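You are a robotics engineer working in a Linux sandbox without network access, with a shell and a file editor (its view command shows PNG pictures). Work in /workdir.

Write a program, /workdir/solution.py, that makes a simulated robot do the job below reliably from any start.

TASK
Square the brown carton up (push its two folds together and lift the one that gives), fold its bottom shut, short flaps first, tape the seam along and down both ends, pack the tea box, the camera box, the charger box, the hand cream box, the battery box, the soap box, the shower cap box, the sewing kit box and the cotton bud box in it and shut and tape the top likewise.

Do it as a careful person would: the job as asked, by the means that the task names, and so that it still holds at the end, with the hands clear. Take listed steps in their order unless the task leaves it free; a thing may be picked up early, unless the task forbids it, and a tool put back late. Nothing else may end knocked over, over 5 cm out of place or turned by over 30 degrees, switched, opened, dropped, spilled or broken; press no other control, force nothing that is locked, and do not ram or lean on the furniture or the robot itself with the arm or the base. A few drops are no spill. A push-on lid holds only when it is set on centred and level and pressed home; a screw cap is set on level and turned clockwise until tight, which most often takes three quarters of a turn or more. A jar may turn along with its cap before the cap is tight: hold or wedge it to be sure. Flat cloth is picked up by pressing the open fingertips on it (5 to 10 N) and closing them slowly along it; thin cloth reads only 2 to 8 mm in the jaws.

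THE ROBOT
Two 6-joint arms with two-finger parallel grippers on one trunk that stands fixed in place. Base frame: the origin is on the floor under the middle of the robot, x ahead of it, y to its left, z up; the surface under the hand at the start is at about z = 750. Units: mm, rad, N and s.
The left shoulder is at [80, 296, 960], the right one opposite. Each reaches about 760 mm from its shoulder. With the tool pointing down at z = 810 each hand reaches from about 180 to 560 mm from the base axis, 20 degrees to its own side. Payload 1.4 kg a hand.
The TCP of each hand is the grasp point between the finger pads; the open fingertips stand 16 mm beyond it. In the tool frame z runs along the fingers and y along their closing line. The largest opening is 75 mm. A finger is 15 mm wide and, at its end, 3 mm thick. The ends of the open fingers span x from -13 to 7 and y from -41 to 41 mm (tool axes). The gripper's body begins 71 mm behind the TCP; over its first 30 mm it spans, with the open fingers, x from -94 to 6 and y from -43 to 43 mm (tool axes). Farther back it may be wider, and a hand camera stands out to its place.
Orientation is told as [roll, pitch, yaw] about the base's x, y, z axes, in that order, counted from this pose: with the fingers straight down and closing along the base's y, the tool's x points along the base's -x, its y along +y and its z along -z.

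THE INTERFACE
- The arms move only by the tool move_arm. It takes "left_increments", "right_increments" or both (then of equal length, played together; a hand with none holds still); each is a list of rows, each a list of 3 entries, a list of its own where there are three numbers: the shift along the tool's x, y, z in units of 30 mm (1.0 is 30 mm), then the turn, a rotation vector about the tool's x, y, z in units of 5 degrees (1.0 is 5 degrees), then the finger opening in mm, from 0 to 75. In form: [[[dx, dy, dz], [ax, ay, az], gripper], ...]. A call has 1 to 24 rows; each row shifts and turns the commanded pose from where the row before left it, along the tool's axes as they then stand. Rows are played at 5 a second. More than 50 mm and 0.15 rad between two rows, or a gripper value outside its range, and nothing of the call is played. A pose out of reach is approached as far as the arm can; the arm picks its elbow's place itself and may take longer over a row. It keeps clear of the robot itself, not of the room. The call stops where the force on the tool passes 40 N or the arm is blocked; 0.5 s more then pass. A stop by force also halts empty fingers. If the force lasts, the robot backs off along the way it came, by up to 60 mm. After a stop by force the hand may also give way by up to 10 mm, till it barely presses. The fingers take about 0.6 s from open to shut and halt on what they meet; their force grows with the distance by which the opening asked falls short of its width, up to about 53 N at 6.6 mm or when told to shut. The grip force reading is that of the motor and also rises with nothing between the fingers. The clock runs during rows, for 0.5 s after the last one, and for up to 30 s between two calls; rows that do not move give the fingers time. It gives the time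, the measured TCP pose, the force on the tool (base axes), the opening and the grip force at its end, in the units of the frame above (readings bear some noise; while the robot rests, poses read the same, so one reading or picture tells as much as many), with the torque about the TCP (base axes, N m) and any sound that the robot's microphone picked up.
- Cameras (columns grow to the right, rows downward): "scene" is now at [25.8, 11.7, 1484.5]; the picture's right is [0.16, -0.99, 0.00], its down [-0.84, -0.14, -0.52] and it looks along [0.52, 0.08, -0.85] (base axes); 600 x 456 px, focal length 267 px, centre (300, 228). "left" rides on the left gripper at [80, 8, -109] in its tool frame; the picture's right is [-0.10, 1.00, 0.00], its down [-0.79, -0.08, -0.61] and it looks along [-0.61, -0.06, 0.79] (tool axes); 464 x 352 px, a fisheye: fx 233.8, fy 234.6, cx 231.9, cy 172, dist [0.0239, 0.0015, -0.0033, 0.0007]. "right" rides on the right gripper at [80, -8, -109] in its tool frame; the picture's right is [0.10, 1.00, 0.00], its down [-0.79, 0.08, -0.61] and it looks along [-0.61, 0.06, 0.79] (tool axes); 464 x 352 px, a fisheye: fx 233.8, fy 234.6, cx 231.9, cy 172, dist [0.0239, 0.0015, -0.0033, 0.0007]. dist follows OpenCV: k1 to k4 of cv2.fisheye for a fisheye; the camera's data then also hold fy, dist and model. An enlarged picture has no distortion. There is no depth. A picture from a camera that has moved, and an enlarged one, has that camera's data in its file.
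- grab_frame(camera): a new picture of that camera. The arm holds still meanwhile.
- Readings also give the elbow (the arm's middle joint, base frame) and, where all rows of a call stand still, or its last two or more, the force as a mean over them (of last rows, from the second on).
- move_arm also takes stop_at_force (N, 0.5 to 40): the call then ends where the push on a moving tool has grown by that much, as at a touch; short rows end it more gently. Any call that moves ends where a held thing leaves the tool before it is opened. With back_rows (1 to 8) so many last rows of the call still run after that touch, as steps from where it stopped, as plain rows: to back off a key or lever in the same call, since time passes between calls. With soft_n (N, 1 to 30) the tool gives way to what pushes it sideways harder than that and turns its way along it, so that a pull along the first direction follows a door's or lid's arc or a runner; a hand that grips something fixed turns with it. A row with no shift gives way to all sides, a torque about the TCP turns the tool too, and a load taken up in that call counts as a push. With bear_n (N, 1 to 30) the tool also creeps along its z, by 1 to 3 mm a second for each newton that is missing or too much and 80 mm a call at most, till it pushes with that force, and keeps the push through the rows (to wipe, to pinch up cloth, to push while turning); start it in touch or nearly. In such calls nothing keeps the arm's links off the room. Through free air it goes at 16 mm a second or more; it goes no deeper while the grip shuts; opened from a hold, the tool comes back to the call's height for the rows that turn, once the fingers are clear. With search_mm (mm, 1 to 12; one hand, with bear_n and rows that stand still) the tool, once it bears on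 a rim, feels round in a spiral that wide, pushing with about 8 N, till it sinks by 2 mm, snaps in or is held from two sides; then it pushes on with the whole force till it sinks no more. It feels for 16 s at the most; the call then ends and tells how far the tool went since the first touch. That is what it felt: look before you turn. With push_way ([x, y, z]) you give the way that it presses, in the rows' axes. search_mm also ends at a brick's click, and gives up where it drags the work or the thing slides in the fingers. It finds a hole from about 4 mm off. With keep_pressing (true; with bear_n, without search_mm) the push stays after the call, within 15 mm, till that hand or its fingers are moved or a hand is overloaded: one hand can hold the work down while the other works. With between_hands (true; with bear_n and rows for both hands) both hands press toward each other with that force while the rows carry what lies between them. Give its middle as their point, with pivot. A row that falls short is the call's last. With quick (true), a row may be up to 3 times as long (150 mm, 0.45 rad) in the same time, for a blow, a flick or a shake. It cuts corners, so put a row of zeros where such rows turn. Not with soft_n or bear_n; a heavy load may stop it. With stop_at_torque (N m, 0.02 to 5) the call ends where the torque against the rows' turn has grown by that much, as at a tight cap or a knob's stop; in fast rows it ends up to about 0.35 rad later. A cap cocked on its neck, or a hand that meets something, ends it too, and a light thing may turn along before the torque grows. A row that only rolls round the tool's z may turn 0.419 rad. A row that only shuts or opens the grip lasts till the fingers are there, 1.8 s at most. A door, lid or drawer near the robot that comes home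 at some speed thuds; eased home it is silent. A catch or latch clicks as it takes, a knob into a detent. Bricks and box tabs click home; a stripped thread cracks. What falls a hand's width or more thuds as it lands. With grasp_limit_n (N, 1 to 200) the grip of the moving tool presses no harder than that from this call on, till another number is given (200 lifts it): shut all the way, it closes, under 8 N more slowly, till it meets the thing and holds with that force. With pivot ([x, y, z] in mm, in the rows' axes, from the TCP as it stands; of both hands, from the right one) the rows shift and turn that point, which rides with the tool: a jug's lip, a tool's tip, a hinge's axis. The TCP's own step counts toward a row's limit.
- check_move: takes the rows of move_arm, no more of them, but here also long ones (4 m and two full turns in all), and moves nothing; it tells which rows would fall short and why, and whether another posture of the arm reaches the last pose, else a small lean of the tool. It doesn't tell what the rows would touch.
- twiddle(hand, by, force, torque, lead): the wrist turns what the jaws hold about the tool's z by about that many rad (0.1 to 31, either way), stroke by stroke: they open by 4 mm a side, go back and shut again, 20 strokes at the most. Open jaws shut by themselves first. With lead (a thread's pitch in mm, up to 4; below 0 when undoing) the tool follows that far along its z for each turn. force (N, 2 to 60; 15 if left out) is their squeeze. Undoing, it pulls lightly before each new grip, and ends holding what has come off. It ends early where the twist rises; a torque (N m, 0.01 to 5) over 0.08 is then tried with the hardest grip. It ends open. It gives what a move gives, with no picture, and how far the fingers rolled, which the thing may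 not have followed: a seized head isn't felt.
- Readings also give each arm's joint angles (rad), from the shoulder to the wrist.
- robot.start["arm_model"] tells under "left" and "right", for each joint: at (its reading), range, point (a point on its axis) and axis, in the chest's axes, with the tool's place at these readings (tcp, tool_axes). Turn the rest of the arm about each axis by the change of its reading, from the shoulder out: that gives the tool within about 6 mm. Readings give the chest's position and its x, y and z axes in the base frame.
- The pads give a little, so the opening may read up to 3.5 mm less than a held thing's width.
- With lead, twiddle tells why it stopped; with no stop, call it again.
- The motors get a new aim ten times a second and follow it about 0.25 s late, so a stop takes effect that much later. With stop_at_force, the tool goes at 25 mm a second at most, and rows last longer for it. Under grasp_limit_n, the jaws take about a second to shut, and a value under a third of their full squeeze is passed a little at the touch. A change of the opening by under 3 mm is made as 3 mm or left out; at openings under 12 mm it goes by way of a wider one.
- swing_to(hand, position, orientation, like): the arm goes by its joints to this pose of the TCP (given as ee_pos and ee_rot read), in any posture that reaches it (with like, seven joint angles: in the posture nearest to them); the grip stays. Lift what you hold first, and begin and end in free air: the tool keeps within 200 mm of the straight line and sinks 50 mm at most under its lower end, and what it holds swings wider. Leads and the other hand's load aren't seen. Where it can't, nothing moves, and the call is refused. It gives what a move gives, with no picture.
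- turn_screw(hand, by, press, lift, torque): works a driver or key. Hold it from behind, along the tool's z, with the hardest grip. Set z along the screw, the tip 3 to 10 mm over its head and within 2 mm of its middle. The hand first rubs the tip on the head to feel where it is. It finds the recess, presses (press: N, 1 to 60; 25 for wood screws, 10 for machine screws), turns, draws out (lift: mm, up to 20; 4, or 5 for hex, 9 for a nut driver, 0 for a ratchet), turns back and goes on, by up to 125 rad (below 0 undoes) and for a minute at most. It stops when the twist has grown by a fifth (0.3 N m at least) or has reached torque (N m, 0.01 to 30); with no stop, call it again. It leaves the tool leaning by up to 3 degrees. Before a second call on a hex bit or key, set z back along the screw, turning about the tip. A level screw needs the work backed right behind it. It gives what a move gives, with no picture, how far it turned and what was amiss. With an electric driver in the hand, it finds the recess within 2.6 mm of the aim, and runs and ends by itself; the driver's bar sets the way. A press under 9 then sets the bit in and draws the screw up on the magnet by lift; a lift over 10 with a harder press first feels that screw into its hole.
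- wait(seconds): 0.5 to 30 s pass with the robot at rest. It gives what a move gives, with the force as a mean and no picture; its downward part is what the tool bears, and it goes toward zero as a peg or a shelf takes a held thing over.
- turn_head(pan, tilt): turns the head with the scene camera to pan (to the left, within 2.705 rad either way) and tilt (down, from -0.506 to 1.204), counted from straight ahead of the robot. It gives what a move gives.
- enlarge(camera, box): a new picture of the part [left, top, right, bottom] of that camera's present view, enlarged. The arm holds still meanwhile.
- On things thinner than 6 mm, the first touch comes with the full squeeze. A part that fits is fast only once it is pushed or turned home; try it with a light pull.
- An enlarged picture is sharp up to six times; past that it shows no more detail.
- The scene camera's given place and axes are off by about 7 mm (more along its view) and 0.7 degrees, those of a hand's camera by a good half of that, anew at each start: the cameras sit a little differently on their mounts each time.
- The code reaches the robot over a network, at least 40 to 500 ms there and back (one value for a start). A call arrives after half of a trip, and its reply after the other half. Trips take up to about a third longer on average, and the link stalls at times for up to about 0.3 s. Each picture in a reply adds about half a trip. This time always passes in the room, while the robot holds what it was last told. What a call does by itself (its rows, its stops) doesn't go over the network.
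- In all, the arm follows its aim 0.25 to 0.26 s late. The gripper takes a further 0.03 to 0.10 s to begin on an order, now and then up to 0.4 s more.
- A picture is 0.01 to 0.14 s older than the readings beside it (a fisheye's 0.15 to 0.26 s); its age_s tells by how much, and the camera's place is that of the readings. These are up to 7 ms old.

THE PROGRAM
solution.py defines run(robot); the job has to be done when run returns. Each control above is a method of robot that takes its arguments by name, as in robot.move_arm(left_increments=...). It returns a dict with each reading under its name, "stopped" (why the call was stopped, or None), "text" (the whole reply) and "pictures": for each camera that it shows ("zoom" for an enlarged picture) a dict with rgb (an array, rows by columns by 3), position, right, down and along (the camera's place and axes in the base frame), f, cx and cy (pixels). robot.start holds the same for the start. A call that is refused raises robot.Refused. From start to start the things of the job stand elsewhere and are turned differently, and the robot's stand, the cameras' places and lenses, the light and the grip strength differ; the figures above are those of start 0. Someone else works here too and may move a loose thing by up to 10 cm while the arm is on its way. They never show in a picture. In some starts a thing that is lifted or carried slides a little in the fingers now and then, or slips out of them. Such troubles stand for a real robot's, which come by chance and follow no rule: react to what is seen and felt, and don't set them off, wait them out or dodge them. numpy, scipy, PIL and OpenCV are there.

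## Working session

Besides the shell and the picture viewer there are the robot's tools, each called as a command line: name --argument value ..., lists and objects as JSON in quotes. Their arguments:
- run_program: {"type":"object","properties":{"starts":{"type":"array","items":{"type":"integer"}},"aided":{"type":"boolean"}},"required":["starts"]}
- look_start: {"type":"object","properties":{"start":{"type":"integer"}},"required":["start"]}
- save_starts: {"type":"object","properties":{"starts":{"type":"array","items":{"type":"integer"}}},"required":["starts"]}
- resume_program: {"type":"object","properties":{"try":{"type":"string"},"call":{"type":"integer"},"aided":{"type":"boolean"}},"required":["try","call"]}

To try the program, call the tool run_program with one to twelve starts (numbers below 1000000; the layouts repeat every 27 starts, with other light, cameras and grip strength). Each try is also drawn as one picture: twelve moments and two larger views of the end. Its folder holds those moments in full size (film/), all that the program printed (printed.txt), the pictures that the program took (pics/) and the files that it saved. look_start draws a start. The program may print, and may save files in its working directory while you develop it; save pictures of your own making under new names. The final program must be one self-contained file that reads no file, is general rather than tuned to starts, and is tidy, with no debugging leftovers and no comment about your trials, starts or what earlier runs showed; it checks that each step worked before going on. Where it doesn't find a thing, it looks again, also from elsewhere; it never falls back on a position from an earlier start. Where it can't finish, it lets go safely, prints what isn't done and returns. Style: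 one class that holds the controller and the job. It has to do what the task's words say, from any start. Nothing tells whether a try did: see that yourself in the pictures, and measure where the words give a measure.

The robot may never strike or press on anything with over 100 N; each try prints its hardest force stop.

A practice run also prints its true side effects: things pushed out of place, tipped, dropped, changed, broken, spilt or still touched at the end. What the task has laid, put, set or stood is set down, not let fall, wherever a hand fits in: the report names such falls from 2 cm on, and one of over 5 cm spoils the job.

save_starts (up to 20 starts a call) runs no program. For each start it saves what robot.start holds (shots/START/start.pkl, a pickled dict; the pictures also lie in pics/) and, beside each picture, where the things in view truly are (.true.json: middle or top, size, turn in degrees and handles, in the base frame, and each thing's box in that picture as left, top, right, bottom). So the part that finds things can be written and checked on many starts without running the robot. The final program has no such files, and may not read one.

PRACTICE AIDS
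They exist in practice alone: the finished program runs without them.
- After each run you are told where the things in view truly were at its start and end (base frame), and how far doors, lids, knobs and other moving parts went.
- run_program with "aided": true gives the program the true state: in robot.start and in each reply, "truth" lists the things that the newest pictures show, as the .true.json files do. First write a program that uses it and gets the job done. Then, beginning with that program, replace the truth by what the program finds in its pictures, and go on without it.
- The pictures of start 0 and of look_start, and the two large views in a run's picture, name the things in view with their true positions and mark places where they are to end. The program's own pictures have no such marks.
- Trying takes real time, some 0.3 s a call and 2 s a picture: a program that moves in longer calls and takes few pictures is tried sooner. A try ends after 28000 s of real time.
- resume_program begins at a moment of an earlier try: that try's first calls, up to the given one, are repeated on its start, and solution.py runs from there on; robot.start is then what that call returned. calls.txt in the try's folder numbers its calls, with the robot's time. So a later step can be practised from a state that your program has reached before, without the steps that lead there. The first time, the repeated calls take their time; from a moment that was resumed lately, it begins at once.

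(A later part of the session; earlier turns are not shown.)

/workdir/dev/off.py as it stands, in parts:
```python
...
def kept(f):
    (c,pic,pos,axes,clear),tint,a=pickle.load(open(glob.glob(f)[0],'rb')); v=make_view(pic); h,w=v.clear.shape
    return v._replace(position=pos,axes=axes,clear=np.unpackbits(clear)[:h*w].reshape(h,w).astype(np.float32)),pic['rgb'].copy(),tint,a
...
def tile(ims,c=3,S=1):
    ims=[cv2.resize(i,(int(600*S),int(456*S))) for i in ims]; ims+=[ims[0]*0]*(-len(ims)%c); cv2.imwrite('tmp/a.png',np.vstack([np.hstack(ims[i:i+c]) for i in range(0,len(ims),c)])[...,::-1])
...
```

```bash
cd /workdir && ls runs/122_start18/pics | tail -30 | tr '\n' ' '; grep -n "^ *40[89]\|^ *410" runs/122_start18/calls.txt | cut -c1-200; cat dev/off.py; cat src/b_motion.py
```

```text
404_zoom.json 404_zoom.png 408_right.json 408_right.png 418_zoom.json 418_zoom.png 429_zoom.json 429_zoom.png 458_zoom.json 458_zoom.png 459_zoom.json 459_zoom.png 468_zoom.json 468_zoom.png 483_zoom.json 483_zoom.png 498_zoom.json 498_zoom.png 515_right.json 515_right.png 525_right.json 525_right.png 528_right.json 528_right.png 537_right.json 537_right.png 540_right.json 540_right.png 549_right.json 549_right.png 408:408 728.7 s move_arm
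409:409 728.9 s enlarge
410:410 729.2 s enlarge
import sys,os,json,glob,pickle,time,types,numpy as np
sys.path.insert(0,'/workdir/dev'); os.chdir('/workdir'); os.system('cat src/*.py > tmp/all.py')
sys.modules['exp']=types.ModuleType('exp'); exec(compile(open('tmp/all.py').read(),'tmp/all.py','exec'),sys.modules['exp'].__dict__)
from exp import *
np.set_printoptions(precision=1,suppress=True,linewidth=200)
def kept(f):
    (c,pic,pos,axes,clear),tint,a=pickle.load(open(glob.glob(f)[0],'rb')); v=make_view(pic); h,w=v.clear.shape
    return v._replace(position=pos,axes=axes,clear=np.unpackbits(clear)[:h*w].reshape(h,w).astype(np.float32)),pic['rgb'].copy(),tint,a
def poly(im,v,l,col): cv2.polylines(im,[(np.clip(project(v,l),-2000,2000)*16).astype(np.int32)],False,col,1,cv2.LINE_AA,4)
def drawbox(im,v,b,col=(0,255,0)):
    for e in EDGES:
        e=e.copy(); k=np.flatnonzero(e[3].round(3)==0)[0]; e[:,k]/=.8; poly(im,v,b.centre+(e*b.half)@turn(Z,-b.yaw),col)
def drawc(im,v,x,st,col=(0,255,0)):
    P=carton_panels(x[None],st)[0]; L=SEGMENTS@P.reshape(48,3)
    for l in L[unhidden(v.position,L,P).all(1)]: poly(im,v,l,col)
def tile(ims,c=3,S=1):
    ims=[cv2.resize(i,(int(600*S),int(456*S))) for i in ims]; ims+=[ims[0]*0]*(-len(ims)%c); cv2.imwrite('tmp/a.png',np.vstack([np.hstack(ims[i:i+c]) for i in range(0,len(ims),c)])[...,::-1])
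def showv(fs,c=3,S=.8):
    ims=[]
    for f in fs:
        v,im,tt,a=kept(f); k=glob.glob(f)[0]; im[v.clear<1]=im[v.clear<1]*.7+[40,0,0]
        if k.endswith('box.pkl'):
            drawbox(im,v,a[2])
            if a[3]: drawbox(im,v,Block(vec(*a[3]['centre']),a[3]['yaw'],a[1].half),(255,0,255))
        elif k.endswith('carton.pkl'): drawc(im,v,a[2],a[0])
        elif k.endswith('gun.pkl'):
            for l in a[0]: poly(im,v,l,(0,255,0))
        cv2.putText(im,k.split('/')[-2][4:]+k.split('/')[-1][1:6],(3,15),0,.5,(255,255,0)); ims.append(im)
    tile(ims,c,S)
if __name__=='__main__': showv([f'runs/{sys.argv[1]}*{a.split(":")[0]}/v_{int(a.split(":")[1]):04d}_*' for a in sys.argv[2:]])
class Packer:
    """The controller and the job. A step that cannot be done raises RuntimeError."""

    def __init__(self, robot):
        self.robot = robot
        self.reading = robot.start
        self.sounds, self.boxes, self.fixtures = [], {}, {}
        self.tried, self.unseen, self.stacks = Counter(), Counter(), Counter()
        self.gun, self.gun_home, self.headroom, self.astray, self.taken = None, None, 1025, set(), {}
        self.squared = self.taped = self.upright = False
        self.offset = {hand: np.zeros(6) for hand in HANDS}
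        self.mount = {camera: np.zeros(6) for camera in (*HANDS, 'scene')}
        self.trim = {hand: np.zeros(6) for hand in HANDS}
        self.felt = {hand: np.zeros(6) for hand in HANDS}
        self.drift = {hand: np.zeros(6) for hand in HANDS}
        self.contact = {hand: TIP for hand in HANDS}
        self.load = {hand: (0.0, ZERO) for hand in HANDS}
        self.sent = {hand: self.read_pose(hand) for hand in HANDS}
        self.want = {hand: way(*self.pose(hand), min(75.0, self.opening(hand))) for hand in HANDS}

    # ---------------------------------------------------------------- readings

    def call(self, control, **arguments):
        reply = getattr(self.robot, control)(**arguments)
        if 'left_ee_pos' in reply:
            self.reading = reply
        self.sounds += [line for line in reply['text'].split('\n') if line.startswith('heard')]
        return reply

    def read_pose(self, hand):
        R = Rotation.from_euler('xyz', self.reading[hand + '_ee_rot']).as_matrix() @ DOWN
        return vec(*self.reading[hand + '_ee_pos']), R

    def joints(self, hand):
        return inverse(hand, *self.read_pose(hand))[0] + self.offset[hand] + self.felt[hand] - PLAY * self.drift[hand]

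    def pose(self, hand):
        return forward(hand, self.joints(hand))

    def opening(self, hand):
        return self.reading[hand + '_opening']

    # ---------------------------------------------------------------- motion

    def filled(self, hand, path):
        ways = [self.want[hand]]
        for step in path if isinstance(path, list) else [path]:
            ways.append(tuple(old if new is None else new for old, new in zip(ways[-1], step)))
        return ways

    def move(self, step=30, by_joints=False, fragile=False, pressing=False, **paths):
        """Takes the hands through their waypoints together."""
        ways = {hand: self.filled(hand, path) for hand, path in paths.items()}
        rows = {hand: [] for hand in ways}
        for i in range(1, max(map(len, ways.values()))):
            legs = {hand: (w[min(i - 1, len(w) - 1)], w[min(i, len(w) - 1)]) for hand, w in ways.items()}
            count = 1
            for hand, (a, b) in legs.items():
                p, R = forward(hand, self.leg(hand, a, b, 16, by_joints))
                angle = norm(rotvec(R[1:] @ R[:-1].transpose(0, 2, 1))).max()
                count = max(count, 16 * norm(np.diff(p, axis=0)).max() / step, 16 * angle / min(0.13, step / 130),
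                            norm(b[3] - a[3]) / 4, 4 * (abs(b[2] - a[2]) > 2))
            count = int(np.ceil(count - 0.01))
            for hand, (a, b) in legs.items():
                q = self.leg(hand, a, b, count, by_joints)
                rows[hand] += [(q[k], b[2], a[3] + (b[3] - a[3]) * k / count) for k in range(1, count + 1)]
        self.play(rows, fragile, pressing)

    def swing(self, step=42, **paths):
        """A longer move through free air, after which what was learnt at the last place no longer holds."""
        for hand in paths:
            self.trim[hand], self.felt[hand] = np.zeros((2, 6))
        self.move(step, by_joints=True, **paths)
        for hand in self.astray & set(paths):
            self.astray.remove(hand)
            self.restate(hand)

    def restate(self, hand):
        """Gives a hand its commanded pose outright, which is known only roughly after a call that ended early."""
        p, R = self.sent[hand]
        try:
            self.call('swing_to', hand=hand, position=p.tolist(), like=self.reading[hand + '_joint angles'],
                      orientation=Rotation.from_matrix(R @ DOWN).as_euler('xyz').tolist())
        except self.robot.Refused:
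            self.astray.add(hand)

    @staticmethod
    def leg(hand, a, b, count, by_joints):
        share = np.linspace(0, 1, count + 1)[:, None]
        if by_joints:
            q, margin = inverse(hand, np.array([a[0], b[0]]), np.array([a[1], b[1]]))
            q = q[0] + share * (q[1] - q[0])
        else:
            R = a[1] @ Rotation.from_rotvec(share * rotvec(a[1].T @ b[1])).as_matrix()
            q, margin = inverse(hand, a[0] + share * (b[0] - a[0]), R)
        if margin[1:].min() < min(margin[0], 0) - 0.06:
            raise RuntimeError(f'the {hand} hand cannot reach {np.round(b[0])}')
        return np.clip(q, LOW, HIGH)

    def aims(self, hand, rows):
        """The poses to command for rows of (joints, grip, force), allowing for softness and friction."""
        q = np.array([row[0] for row in rows])
        weight, centre = self.load[hand]
        extra = give(hand, q, np.array([row[2] for row in rows]), self.contact[hand])
        extra += give(hand, q, weight * Z, centre) + self.trim[hand] - self.offset[hand] - self.felt[hand]
        last = inverse(hand, *self.want[hand][:2])[0]
        for i, now in enumerate(q):
            self.drift[hand] = np.clip(self.drift[hand] + (now - last) / 0.003, -1, 1)
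            extra[i] += (LAG + PLAY) * self.drift[hand]
            last = now
        return list(zip(*forward(hand, np.clip(q + extra, LOW + 0.003, HIGH - 0.003))))

    def play(self, rows, fragile, pressing):
        """Sends rows to the arms. A lost grip ends it only if fragile, a jolt only if not pressing."""
        total = len(next(iter(rows.values())))
        done = stops = 0
        while done < total:
            part = {hand: rows[hand][done:done + 20] for hand in rows}
            aims = {hand: self.aims(hand, part[hand]) for hand in part}
            steps, source = self.increments(aims, part)
            for first in range(0, len(source), 24):
                reply = self.call('move_arm', **{hand + '_increments': steps[hand][first:first + 24] for hand in part})
                short = re.findall(r'(left|right) hand out of reach.*?row (\d+).*?short by ([\d.]+) mm', reply['text'])
                halt = re.search(r'row (\d+)', reply['stopped'] or '')
                row = int(halt[1]) if halt else int(short[0][1]) if short else 24
                last = source[min(first + row, len(source)) - 1]
                if short or reply['stopped']:
                    break
            for hand in part:
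                q, grip, force = part[hand][last]
                self.want[hand] = (*forward(hand, q), grip, force)
                self.sent[hand] = aims[hand][last]
            done += last + 1
            if reply['stopped']:
                stops += 1
                self.astray.update(HANDS)
                self.sent = {hand: self.read_pose(hand) for hand in HANDS}
                harmless = not fragile if 'left the tool' in reply['stopped'] else pressing and 'force' in reply['stopped']
                if stops > 3 or not harmless:
                    self.halt(reply['stopped'].split(';')[0])
                for hand in HANDS:
                    rows.setdefault(hand, [(inverse(hand, *self.want[hand][:2])[0], *self.want[hand][2:])] * total)
                done -= 1
            elif short:
                for hand, _, _ in short:
                    self.astray.add(hand)
                    extra = inverse(hand, *self.sent[hand])[0] - part[hand][last][0]
                    self.sent[hand] = forward(hand, self.joints(hand) + extra)
                if max(float(gap) for _, _, gap in short) > 25:
                    self.halt('a hand could not get there')

    def halt(self, reason):
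        for hand in HANDS:
            self.want[hand] = way(*self.pose(hand), self.want[hand][2])
        raise RuntimeError(reason)

    def increments(self, aims, rows):
        """Commanded poses as rows of move_arm, split where too long, and the pose that each row leads to."""
        steps, source, last = {hand: [] for hand in aims}, [], dict(self.sent)
        for i in range(len(next(iter(aims.values())))):
            gaps = {hand: (aims[hand][i][0] - last[hand][0], rotvec(last[hand][1].T @ aims[hand][i][1]))
                    for hand in aims}
            count = int(max(max(norm(shift) / 49, norm(twist) / 0.148) for shift, twist in gaps.values())) + 1
            source += [i] * count
            for hand, (shift, twist) in gaps.items():
                for k in range(count):
                    R = last[hand][1] @ Rotation.from_rotvec(twist * k / count).as_matrix()
                    steps[hand].append([(R.T @ shift / count / 30).tolist(),
                                        (np.degrees(twist) / count / 5).tolist(), float(rows[hand][i][1])])
                last[hand] = aims[hand][i]
        return steps, source

    def miss(self, hand):
        """From where the hand's working point is to where it is wanted."""
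        (p, R), (q, Q) = self.pose(hand), self.want[hand][:2]
        return q - p + (Q - R) @ self.contact[hand]

    def retrim(self, hand):
        """Trims the commands of a hand in free air by what its joints miss, and gives that."""
        miss = inverse(hand, *self.want[hand][:2])[0] - self.joints(hand)
        sent = inverse(hand, *self.sent[hand])[0]
        self.trim[hand] = np.clip(self.trim[hand] + np.clip(0.9 * miss, LOW - sent, HIGH - sent), -0.1, 0.1)
        return miss

    def settle(self, *hands, tolerance=2.5):
        """Brings hands in free air to read where they are wanted."""
        for _ in range(3):
            off = [hand for hand in hands if norm(self.miss(hand)) > tolerance]
            if not off:
                return
            for hand in off:
                self.drift[hand] = np.clip(self.drift[hand] + self.retrim(hand) / 0.008, -1, 1)
            self.move(**dict.fromkeys(off, way()))

    def feel(self, hand, normal, limit=15):
        """Corrects a hand's readings by the face that it presses on, which is where the hand is wanted."""
        p, R = self.pose(hand)
        shift = normal * np.clip(self.miss(hand) @ normal, -limit, limit)
        self.felt[hand] = self.felt[hand] + inverse(hand, p + shift, R)[0] - inverse(hand, p, R)[0]

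    def shifted(self, hand, shift, grip=None):
        return way(self.want[hand][0] + shift, None, grip)

    def withdrawn(self, hand, distance):
        p, R = self.want[hand][:2]
        return loose_way(hand, p - distance * R[:, 2], R)

    def relax(self):
        """Takes the strain out of both arms: they are to stay where they are."""
        self.move(**{hand: way(*self.pose(hand)) for hand in HANDS})
```

```bash
cd /workdir && sed -n 120,200p dev/d.py | cut -c1-260; ls runs/122_start18/v_04[01]* runs/122_start19/v_030* runs/122_start21/v_068* runs/122_start22/v_069*; cat > tmp/raw.py <<'E'
import sys; sys.path.insert(0,'/workdir/dev')
from off import *
ims=[kept(f'runs/{sys.argv[1]}*t{a.split(":")[0]}/v_{int(a.split(":")[1]):04d}_*')[1] for a in sys.argv[3:]]
tile(ims,min(len(ims),int(1500/600/float(sys.argv[2]))),float(sys.argv[2]))
E
python3 tmp/raw.py 122 1 18:410 19:309 21:687 22:691
```

```text
        ang=np.degrees(np.arctan2(17.7,93.7)); a=e*cos(ang)+f*sin(ang); b=e*sin(ang)-f*cos(ang)
        r=vec(*t['centre'])+141*a-50*b; A=np.c_[s.u,s.v,Z]
        print('  roller true',(r-s.origin)@A,'read',(p+R@s.contact[RIGHT]-s.origin)@A); return r,p+R@ROLLER
    def report_roller(s,x,m):
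        p,R=s.pose(RIGHT); s.keep('gun',[p+(x+12*heading(np.arange(0,361,10))-26*Z)@R.T]); print(s.n,'roller',x-ROLLER,'m=%.2f'%m,'seen',(p+R@x-s.origin)@np.c_[s.u,s.v,Z]); s.troller()
    def roll(s,*a):
        t=s.tr; s.tr=0; r=Packer.roll(s,*a); s.tr=t; print(s.n,'lays',r,*[x[7:] for x in s.sounds],end=' '); s.sounds=[]; s.brief(); return r
    def report_tape(s,h,c): s.keep('gun',[]); print(s.n,'tape heard',h,'covered %.2f'%c)
    def report_trouble(s):
        import traceback
        print('TROUBLE',s.n,*['%s:%d'%(f.name,f.lineno) for f in traceback.extract_tb(sys.exc_info()[2]) if 'all.py' in f.filename][1:])
    def report_packed(s):
        if not s.T: return
        s.zoom(s.origin,150); A=np.c_[s.u,s.v,Z]
        print('  in:',*['%s %d,%d,%d y%d t%d'%(t['name'][:4],*(vec(*t['centre'])-s.origin)@A+(0,0,91.6),wrap(t['yaw']-s.yaw+90,180),t.get('tilt',0)) for t in s.lasttruth if t['name'].endswith(' box') and t['name'][:-4] not in s.boxes],*[x[7:] for x in s.sounds
    def force(s,h):
        q=inverse(h,*s.read_pose(h))[0]; d=inverse(h,*s.sent[h])[0]-q
        J=np.stack([give(h,q[None],e[None],s.contact[h])[0] for e in np.eye(3)],1)
        F=np.linalg.lstsq(J/LAG[:,None],d/LAG,rcond=None)[0]; A=np.c_[s.u,s.v,Z]
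        print('   ',h[0],'defl',np.degrees(d),'F',F@A,'read',vec(*s.reading[h+'_wrist_force'])@A)
    def trace(s,on=True,pics=()):
        """print the tips after every move"""
        s.tr=on
    def move(s,*a,**k):
        Packer.move(s,*a,**k)
        if getattr(s,'tr',0):
            f=sys._getframe(1)
            if f.f_code.co_name=='swing': f=f.f_back
            A=np.c_[s.u,s.v,Z]; o=f'{s.n} {f.f_code.co_name[:9]}'
            for h in HANDS:
                if h in k:
                    p,R=s.pose(h); c,C=s.want[h][:2]; d=p+R@s.contact[h]-s.origin; e=p+R@s.contact[h]-c-C@s.contact[h]
                    o+=' %s %d,%d,%d e%d,%d,%d F%d,%d,%d o%.0f'%(h[0].upper(),*(d@A).round(),*(e@A).round(),*(vec(*s.reading[h+'_wrist_force'])@A).round(),s.opening(h))
            print(o,*[x[7:] for x in s.sounds]); s.sounds=[]
            if s.tr==2: s.where(s.origin,130)

def stages(robot,steps,stop=None,trace=(),quiet=()):
    """runs the named steps, from the checkpoint that this try was resumed at"""
    s=Dev(robot,'auto' if robot.start['t']>0 or 'DRYCK' in globals() else None); names=[n for n,_ in steps]
    for n,f in steps[names.index(s.stage)+1 if hasattr(s,'stage') else 0:]:
        s.tr=((n in trace)+2*(n+'!' in trace))*('DRY' not in globals()); s.quiet=n in quiet; f(s); s.ck(n)
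        if n==stop: break
runs/122_start18/v_0409_carton.pkl
runs/122_start18/v_0410_gun.pkl
runs/122_start18/v_0419_carton.pkl
runs/122_start19/v_0308_carton.pkl
runs/122_start19/v_0309_gun.pkl
runs/122_start21/v_0686_carton.pkl
runs/122_start21/v_0687_gun.pkl
runs/122_start22/v_0690_carton.pkl
runs/122_start22/v_0691_gun.pkl
```

View /workdir/tmp/a.png

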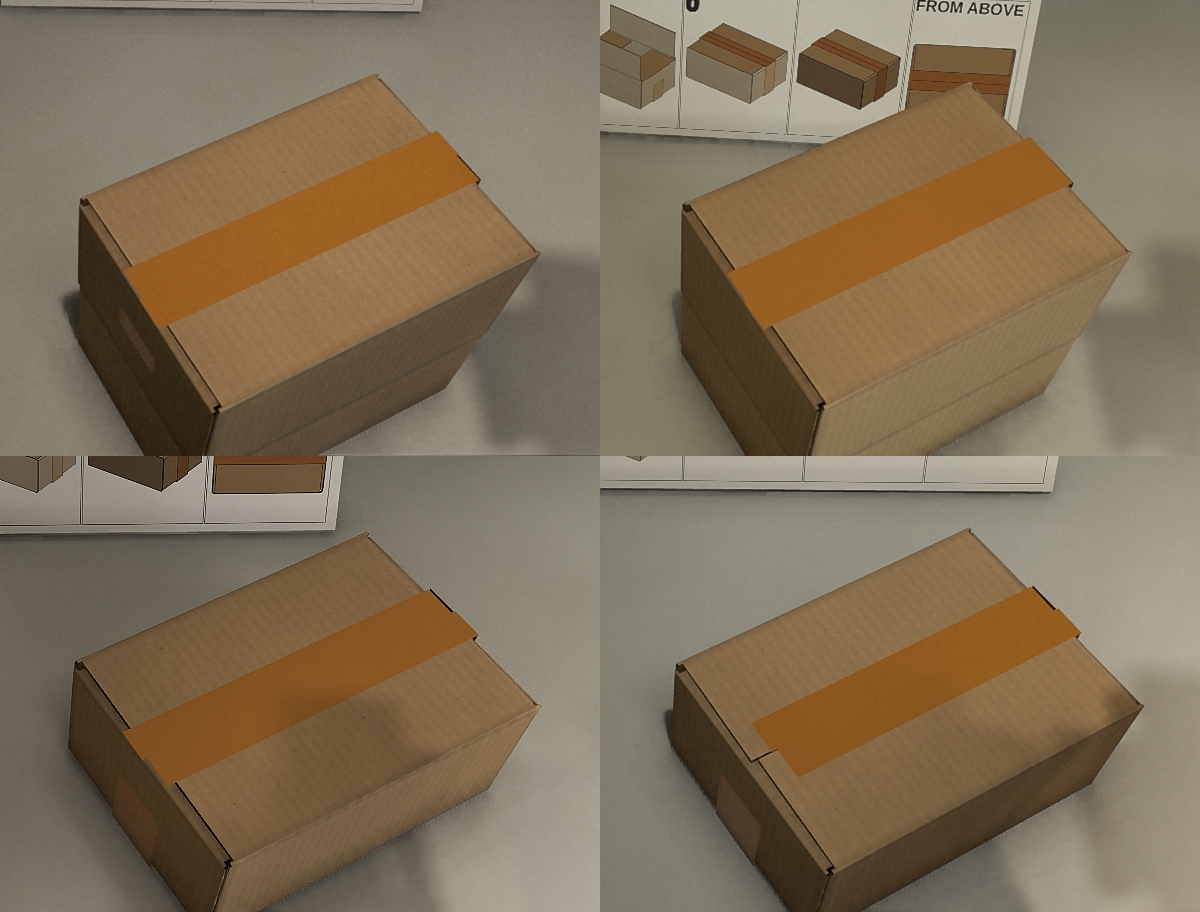

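```bash
cd /workdir && f(){ echo "=== $1"; sed -n "/^--ck.* $2 /,\$p" runs/122_start$1/log.txt | grep -v "^  File\|^    .*[(~^]\|^Traceback\| gun \[" | sed "s/op=[0-9.]*//g; s/lays \[['a-z, ]*\]/lays/; s/  */ /g; s/\. / /g; s/\.\]/]/g" | cut -c1-140 | head -$3; }; f 15 cleared 32; f 20 stand 42; f 1001 packed 24; cat src/a_xgun.py | tail -22
```

```text
=== 15
--ck 122 cleared t 207.3
125 carton 420 -93 1 2 L q=0.81 
131 carton 477 -144 -4 2 L q=0.80 
136 carton 489 -155 -2 2 L q=0.80 
150 carton 492 38 -5 -10 L q=0.67 
151 carton 492 40 -5 -11 L q=0.70 
152 carton 501 40 -7 2 L q=0.72 
153 carton 499 41 -6 2 L q=0.70 
STOP 156 stopped in row 14 (left hand): the force on the tool passed its limit at 52 N (the readings are from after the
161 carton 493 -157 2 2 L q=0.79 
176 carton 456 32 -15 -8 L q=0.64 thud
177 carton 452 33 -15 -10 L q=0.73 
178 carton 463 32 -18 2 L q=0.68 
179 carton 459 36 -16 2 L q=0.68 
185 carton 499 -158 -3 2 L q=0.80 
197 carton 511 -82 1 -16 L q=0.71 
198 carton 528 -81 -3 2 L q=0.64 
199 carton 526 -84 -2 2 L q=0.65 
205 carton 475 -166 2 2 L q=0.78 
210 carton 502 -159 1 2 L q=0.80 
225 carton 496 -127 1 73 L q=0.81 
--ck 225 lying t 440.3
235 carton 468 -131 11 88 0 0 1 -2 S q=0.87 
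237 carton 458 -118 11 87 0 0 1 -3 S q=0.75 
--ck 237 stand t 468.8
245 carton 453 -111 12 88 0 21 0 0 S q=0.87 
255 carton 460 -107 14 86 21 21 0 0 S q=0.88 
--ck 255 creased t 504.5
TEXT 258 the right forearm leant on something, up to 7 N
TEXT 259 the right forearm leant on something, up to 5 N
264 carton 468 -106 16 86 85 85 4 -6 S q=0.81 
--ck 264 short t 522.0
=== 20
--ck 214 stand t 354.2
222 carton 456 -116 13 87 0 20 1 -2 S q=0.94 
232 carton 461 -123 14 86 21 20 0 -2 S q=0.96 
--ck 232 creased t 388.0
240 carton 464 -129 14 88 86 85 0 -4 S q=0.92 
--ck 240 short t 403.2
253 carton 440 -137 13 87 90 89 0 83 S q=0.86 
260 carton 369 -160 15 91 90 90 44 90 S q=0.88 
265 carton 375 -157 10 93 90 90 91 81 S q=0.84 
--ck 265 long t 458.5
280 roller [ 0.1 0 -0.6] m=1.00 seen [164.6 1 37.8]
283 lays rip l tip=[-79 -16 14] err=[-6 -4 7] r tip=[132 1 -2] err=[-2 1 4] 
285 lays l tip=[-84 -18 12] err=[-12 -6 5] r tip=[108 -17 23] err=[ 73 -17 4] 
288 roller [0.8 2.1 3.1] m=1.00 seen [163.1 1.8 33.1]
291 lays rip l tip=[-85 -18 12] err=[-13 -6 5] r tip=[132 -0 -2] err=[-2 -0 4] 
293 lays l tip=[-86 -20 12] err=[-13 -7 5] r tip=[110 -17 19] err=[ 75 -17 -0] 
298 roller [ 2.6 8.9 18.6] m=0.91 seen [159.3 16.4 29.6]
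302 lays rip l tip=[-85 -19 12] err=[-13 -7 5] r tip=[133 -1 -8] err=[-1 -1 -2] 
304 lays snap l tip=[-87 -23 11] err=[-15 -10 4] r tip=[125 -63 -27] err=[ 90 -63 -46] 
TROUBLE 305 <lambda>:2013 close:1527 tape:1504 start_tape:1477
Trouble: the tape does not take
320 carton 375 -146 7 92 84 78 55 37 S q=0.90 
323 carton 383 -143 4 90 90 90 74 81 S q=0.89 
337 roller [-0.2 0.3 2.6] m=1.00 seen [163.3 0.7 33.2]
341 lays l tip=[-84 -30 19] err=[-10 -18 12] r tip=[130 2 0] err=[-4 2 6] 
343 lays l tip=[-80 -31 12] err=[ -7 -18 5] r tip=[38 -4 16] err=[ 3 -4 -3] 
347 roller [0.3 2.8 7.8] m=0.99 seen [161.6 6.8 35 ]
350 lays l tip=[-83 -31 12] err=[ -9 -18 5] r tip=[132 3 -2] err=[-2 3 4] 
352 lays l tip=[-80 -28 12] err=[ -7 -16 5] r tip=[40 -2 19] err=[ 5 -2 0] 
355 roller [2.6 8.4 8.9] m=0.95 seen [161 1 29.9]
358 lays l tip=[-83 -29 12] err=[ -9 -17 5] r tip=[133 3 -3] err=[-1 3 3] 
360 lays l tip=[-80 -28 13] err=[ -7 -15 6] r tip=[42 -2 19] err=[ 7 -2 0] 
TROUBLE 361 <lambda>:2013 close:1527 tape:1504 start_tape:1477
Trouble: the tape does not take
375 carton 386 -133 6 91 0 28 53 35 S q=0.89 
387 carton 378 -133 6 90 90 90 52 89 S q=0.95 
394 carton 324 -152 25 88 90 90 44 90 S q=0.90 
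399 carton 326 -149 26 89 90 90 85 87 S q=0.89 
--ck 399 long t 737.2
414 roller [0.8 2.3 7.3] m=0.99 seen [164.2 7.1 33.5]
417 lays rip l tip=[-83 -7 11] err=[-10 -5 4] r tip=[131 -1 -8] err=[-3 -1 -2] 
419 lays rip, rip l tip=[-79 -5 12] err=[-6 -3 5] r tip=[42 -3 19] err=[ 7 -3 0] 
=== 1001
--ck 654 packed t 1077.9
660 carton 512 -142 7 90 0 0 2 -2 S q=0.87 
--ck 660 moved t 1091.5
668 carton 517 -142 9 90 2 8 1 -1 S q=0.89 
678 carton 516 -148 9 90 18 8 1 -1 S q=0.89 
--ck 678 creased2 t 1124.2
687 carton 516 -149 10 90 85 85 3 -3 S q=0.88 
--ck 687 short2 t 1139.2
703 carton 505 -158 27 90 90 90 2 79 S q=0.84 
711 carton 545 -197 20 90 90 90 40 90 S q=0.84 
712 carton 547 -198 19 90 90 90 40 90 S q=0.77 
717 carton 546 -197 19 90 90 90 89 92 S q=0.81 
--ck 717 long2 t 1195.4
729 roller [-0.2 0.1 2.8] m=1.00 seen [164.2 3.2 36.9]
733 lays rip l tip=[-80 -14 -20] err=[ -6 -14 -27] r tip=[ 84 -5 -16] err=[-50 -5 -10] 
735 lays l tip=[-81 -14 -20] err=[ -7 -15 -27] r tip=[ 52 -51 -38] err=[ 17 -51 -57] 
738 roller [11.4 21 5.1] m=0.64 seen [147.5 0.2 19.6]
742 lays l tip=[-81 -14 -20] err=[ -7 -15 -27] r tip=[ 75 -10 -15] err=[-59 -10 -9] 
744 lays l tip=[-82 -14 -21] err=[ -7 -15 -28] r tip=[ 54 -53 -37] err=[ 19 -53 -56] 
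748 roller [ 0 0 -0] m=-0.00 seen [182.4 -4.8 49.6]
751 roller [-0 0 -0] m=-0.00 seen [213.2 -3.9 50.5]
TROUBLE 751 <lambda>:2016 close:1527 tape:1504 start_tape:1477
Trouble: the tape does not take
766 carton 514 -119 20 90 1 33 1 -1 S q=0.85 
    around, handle = np.arange(0, 360, 24), grid(np.arange(-100, 5, 8), (-5, 5), (12,))
    places = grid(np.arange(220, 820, 7), np.arange(-760, -120, 7), (GUN_GRIP,))
    hubs = share(blue, places, 0, ring(27, around)) * share(orange, places, 0, ring(46, around))
    yaws = np.arange(-180, 180, 3)
    places = places[hubs.argmax()] + ring(0, 0) - ring(0, 0) @ turn(Z, -yaws)
    handles = share(blue, places, yaws, handle)
    best = np.argmax(np.convolve(handles, np.ones(3), 'same'))
    rims = np.concatenate([ring(radius, around[:, None] + np.linspace(-10, 10, 7)) for radius in (37.5, 55)])
    x = climb(edge_score, (*places[best], yaws[best]), (5, 5, 0, 3), 15)[0]
    return x[:3], x[3], min(hubs.max(), handles[best])


def find_roller(view, p, R, table_tint):
    """Where the held gun's roller is in the tool frame, by its dark near end, and how well that matches."""
    def score(tries, _):
        def share(*radii):
            points = np.concatenate([radius * heading(np.arange(0, 360, 20)) for radius in radii]) - 26 * Z
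            return sample(dark, project(view, p + (tries[:, None] + points) @ R.T)).mean(1)
        return share(4, 8, 10) - 0.7 * share(17, 21) - 0.015 * norm((tries - ROLLER) / (5, 5, 12)) ** 2

    dark = np.float32((norm(view.sharp[..., :2] - table_tint) < 0.25) & (view.sharp[..., 2] < np.percentile(view.sharp[..., 2], 80) - 0.7))
    return climb(score, ROLLER, (5, 5, 14), 16, 200)
```

```bash
cd /workdir && f(){ echo "=== $1"; sed -n "/^--ck.* $2 /,\$p" runs/122_start$1/log.txt | grep -v "^  File\|^    .*[(~^]\|^Traceback\| gun \[" | sed "s/op=[0-9.]*//g; s/lays \[['a-z, ]*\]/lays/; s/  */ /g; s/\. / /g; s/\.\]/]/g" | cut -c1-140 | head -$3; }; f 15 short 8; python3 dev/off.py 122 t15:150 t15:176 t15:264 t15:277 t20:253 t20:260 1001:687 1001:703 1001:711
```

```text
=== 15
--ck 264 short t 522.0
277 carton 427 -102 35 91 90 90 0 91 S q=0.84 
284 carton 456 -97 23 93 90 90 40 90 S q=0.82 
289 carton 428 -29 24 89 90 90 83 84 S q=0.87 
290 carton 428 -29 24 89 90 90 83 84 S q=0.84 
--ck 290 long t 578.9
303 roller [-0.3 5 21.5] m=0.94 seen [159.1 20.8 30.6]
307 lays l tip=[-40 -17 -46] err=[-39 -16 -53] r tip=[104 -3 -10] err=[-30 -3 -4] 
```

View /workdir/tmp/a.png

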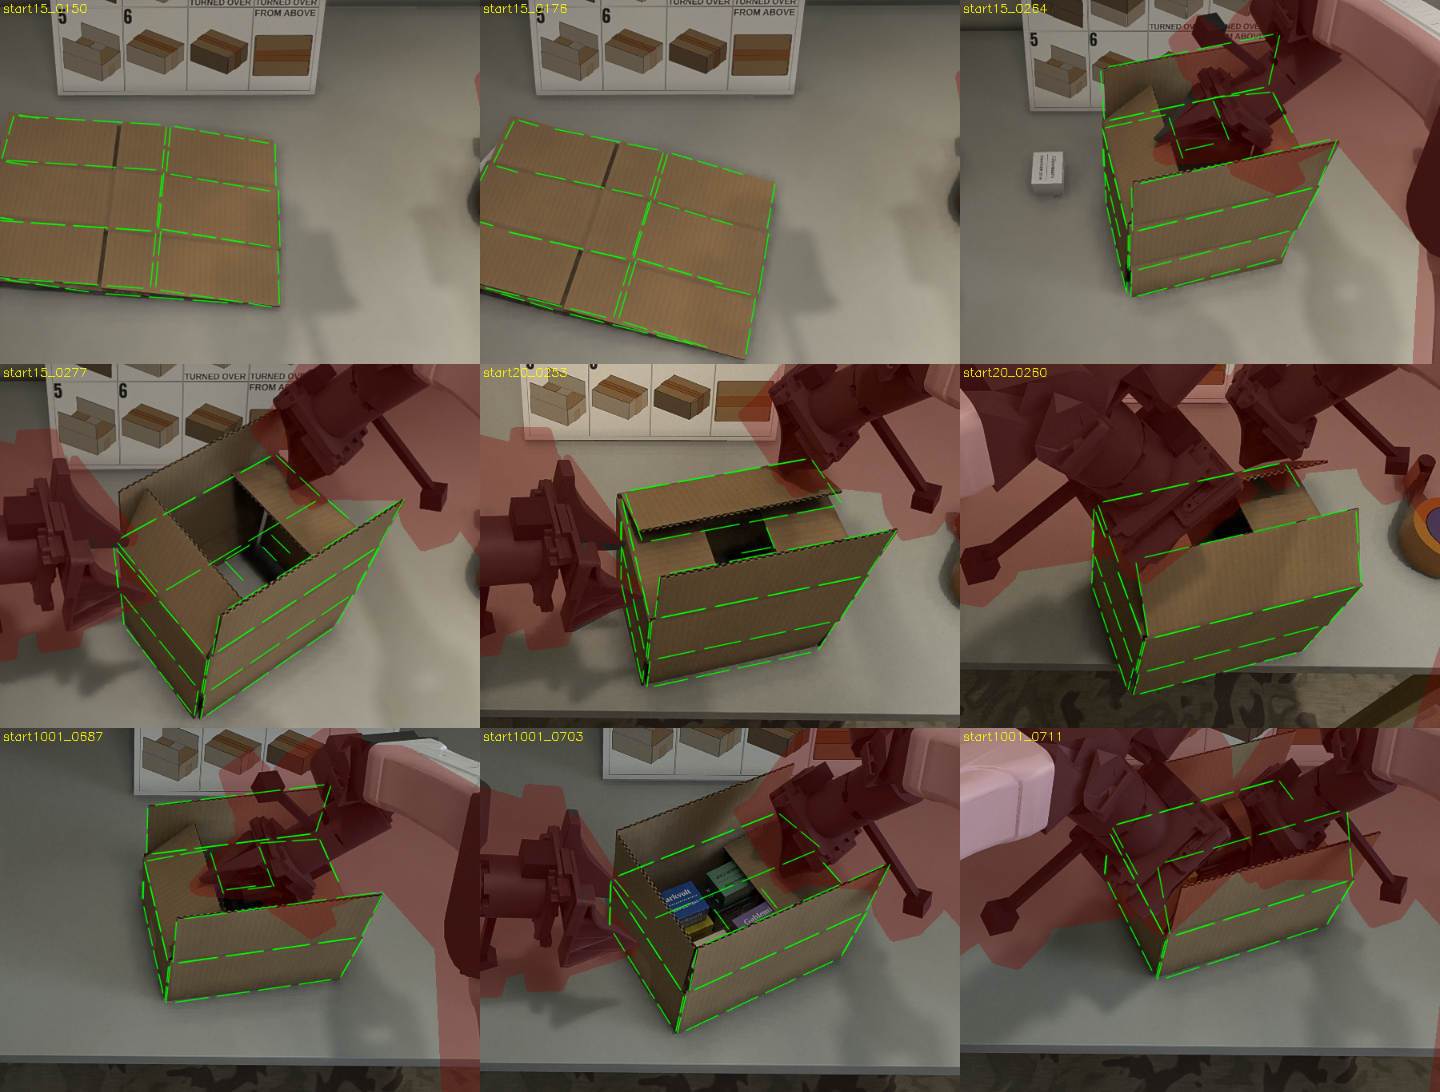

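```bash
cd /workdir && python3 tmp/raw.py 122 1.2 15:264 1001:687 20:240 1001:678; grep -h "^cal" runs/122_start{15,1001,20,19,21,22,18}/log.txt; grep -n "def bar" -A6 src/d_job.py | head -3; sed -n 255,264p runs/122_start15/calls.txt
```

```text
cal [-0.1 -0.4 -0.  -0.1 -0.7  1.1] [-0.7  1.1  1.5  2.4  1.3  1.8] [ 4.2 -2.4 -0.9  0.1  0.1  0.1] [ 0.5  2.3  2.7 -0.1  0.1 -0.1] [-0.7  0.7  2.  -0.1  0.   0.2]
cal [-0.1  0.6  0.6  1.5 -0.4  1.3] [-0.3  0.   0.8  1.4 -0.3 -2.1] [2.9 2.4 0.  0.2 0.2 0.1] [ 4.  -1.6 -6.   0.1  0.3 -0.1] [-4.7  3.9 -4.  -0.5 -0.7 -0.2]
cal [ 0.2 -0.6 -0.8 -1.6  0.1  0.7] [-0.4 -0.   0.1 -0.3  1.3 -0.1] [-2.1  2.6 -0.3 -0.1 -0.2 -0. ] [-1.4  2.5  4.5 -0.2  0.1  0. ] [-5.  -0.9 -1.7 -0.1 -0.6  0.2]
cal [-0.2 -0.1  0.1  0.1 -0.2  2.7] [-0.5  0.9  1.1  1.3  0.3 -2.7] [  5.6   0.8 -10.    0.3   0.1   0.1] [-0.9  2.5 -4.2 -0.3  0.2 -0.2] [ 1.8  4.5 -7.3 -0.6  0.3 -0.1]
cal [-0.1  0.2  0.6  2.  -0.3  2.1] [-0.5  0.2  0.9  2.5 -0.5 -0.4] [ 4.1  0.8 -5.7  0.   0.1 -0. ] [ 4.5  0.5  0.8 -0.2  0.2 -0.1] [-0.7  2.6 -5.  -0.3 -0.2 -0.2]
cal [ 0.1 -0.1 -0.3 -0.2  0.9  0.4] [ 0.1  0.2  0.2 -0.1  1.7 -3.9] [ 2.4 -2.3 -2.9 -0.1  0.1  0.2] [-1.  -1.9  4.9 -0.1  0.2 -0.2] [ 0.9  2.4  5.1 -0.5  0.1  0.1]
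cal [-0.2  0.   0.3  1.9  1.6 -1. ] [-0.4  0.4  0.7  2.1  0.1  3.3] [-2.8  0.7 -0.4 -0.1 -0.   0.1] [ 4.4  3.3 -3.8 -0.4  0.1  0. ] [-3.   4.2 -9.6 -0.6 -0.3  0.1]
324:    def bar(self, a, z, lean=36):
325-        """The right hand with the slope of its fingers about level, to press the short flaps down."""
326-        R = tool_axes(-self.u * sin(lean) - Z * cos(lean), -self.u)
255 504.8 s enlarge
256 509.0 s move_arm
257 510.2 s move_arm
258 513.2 s move_arm
259 515.7 s move_arm
260 519.1 s move_arm
261 520.1 s move_arm
262 521.0 s move_arm
263 522.0 s move_arm
264 522.2 s enlarge
```

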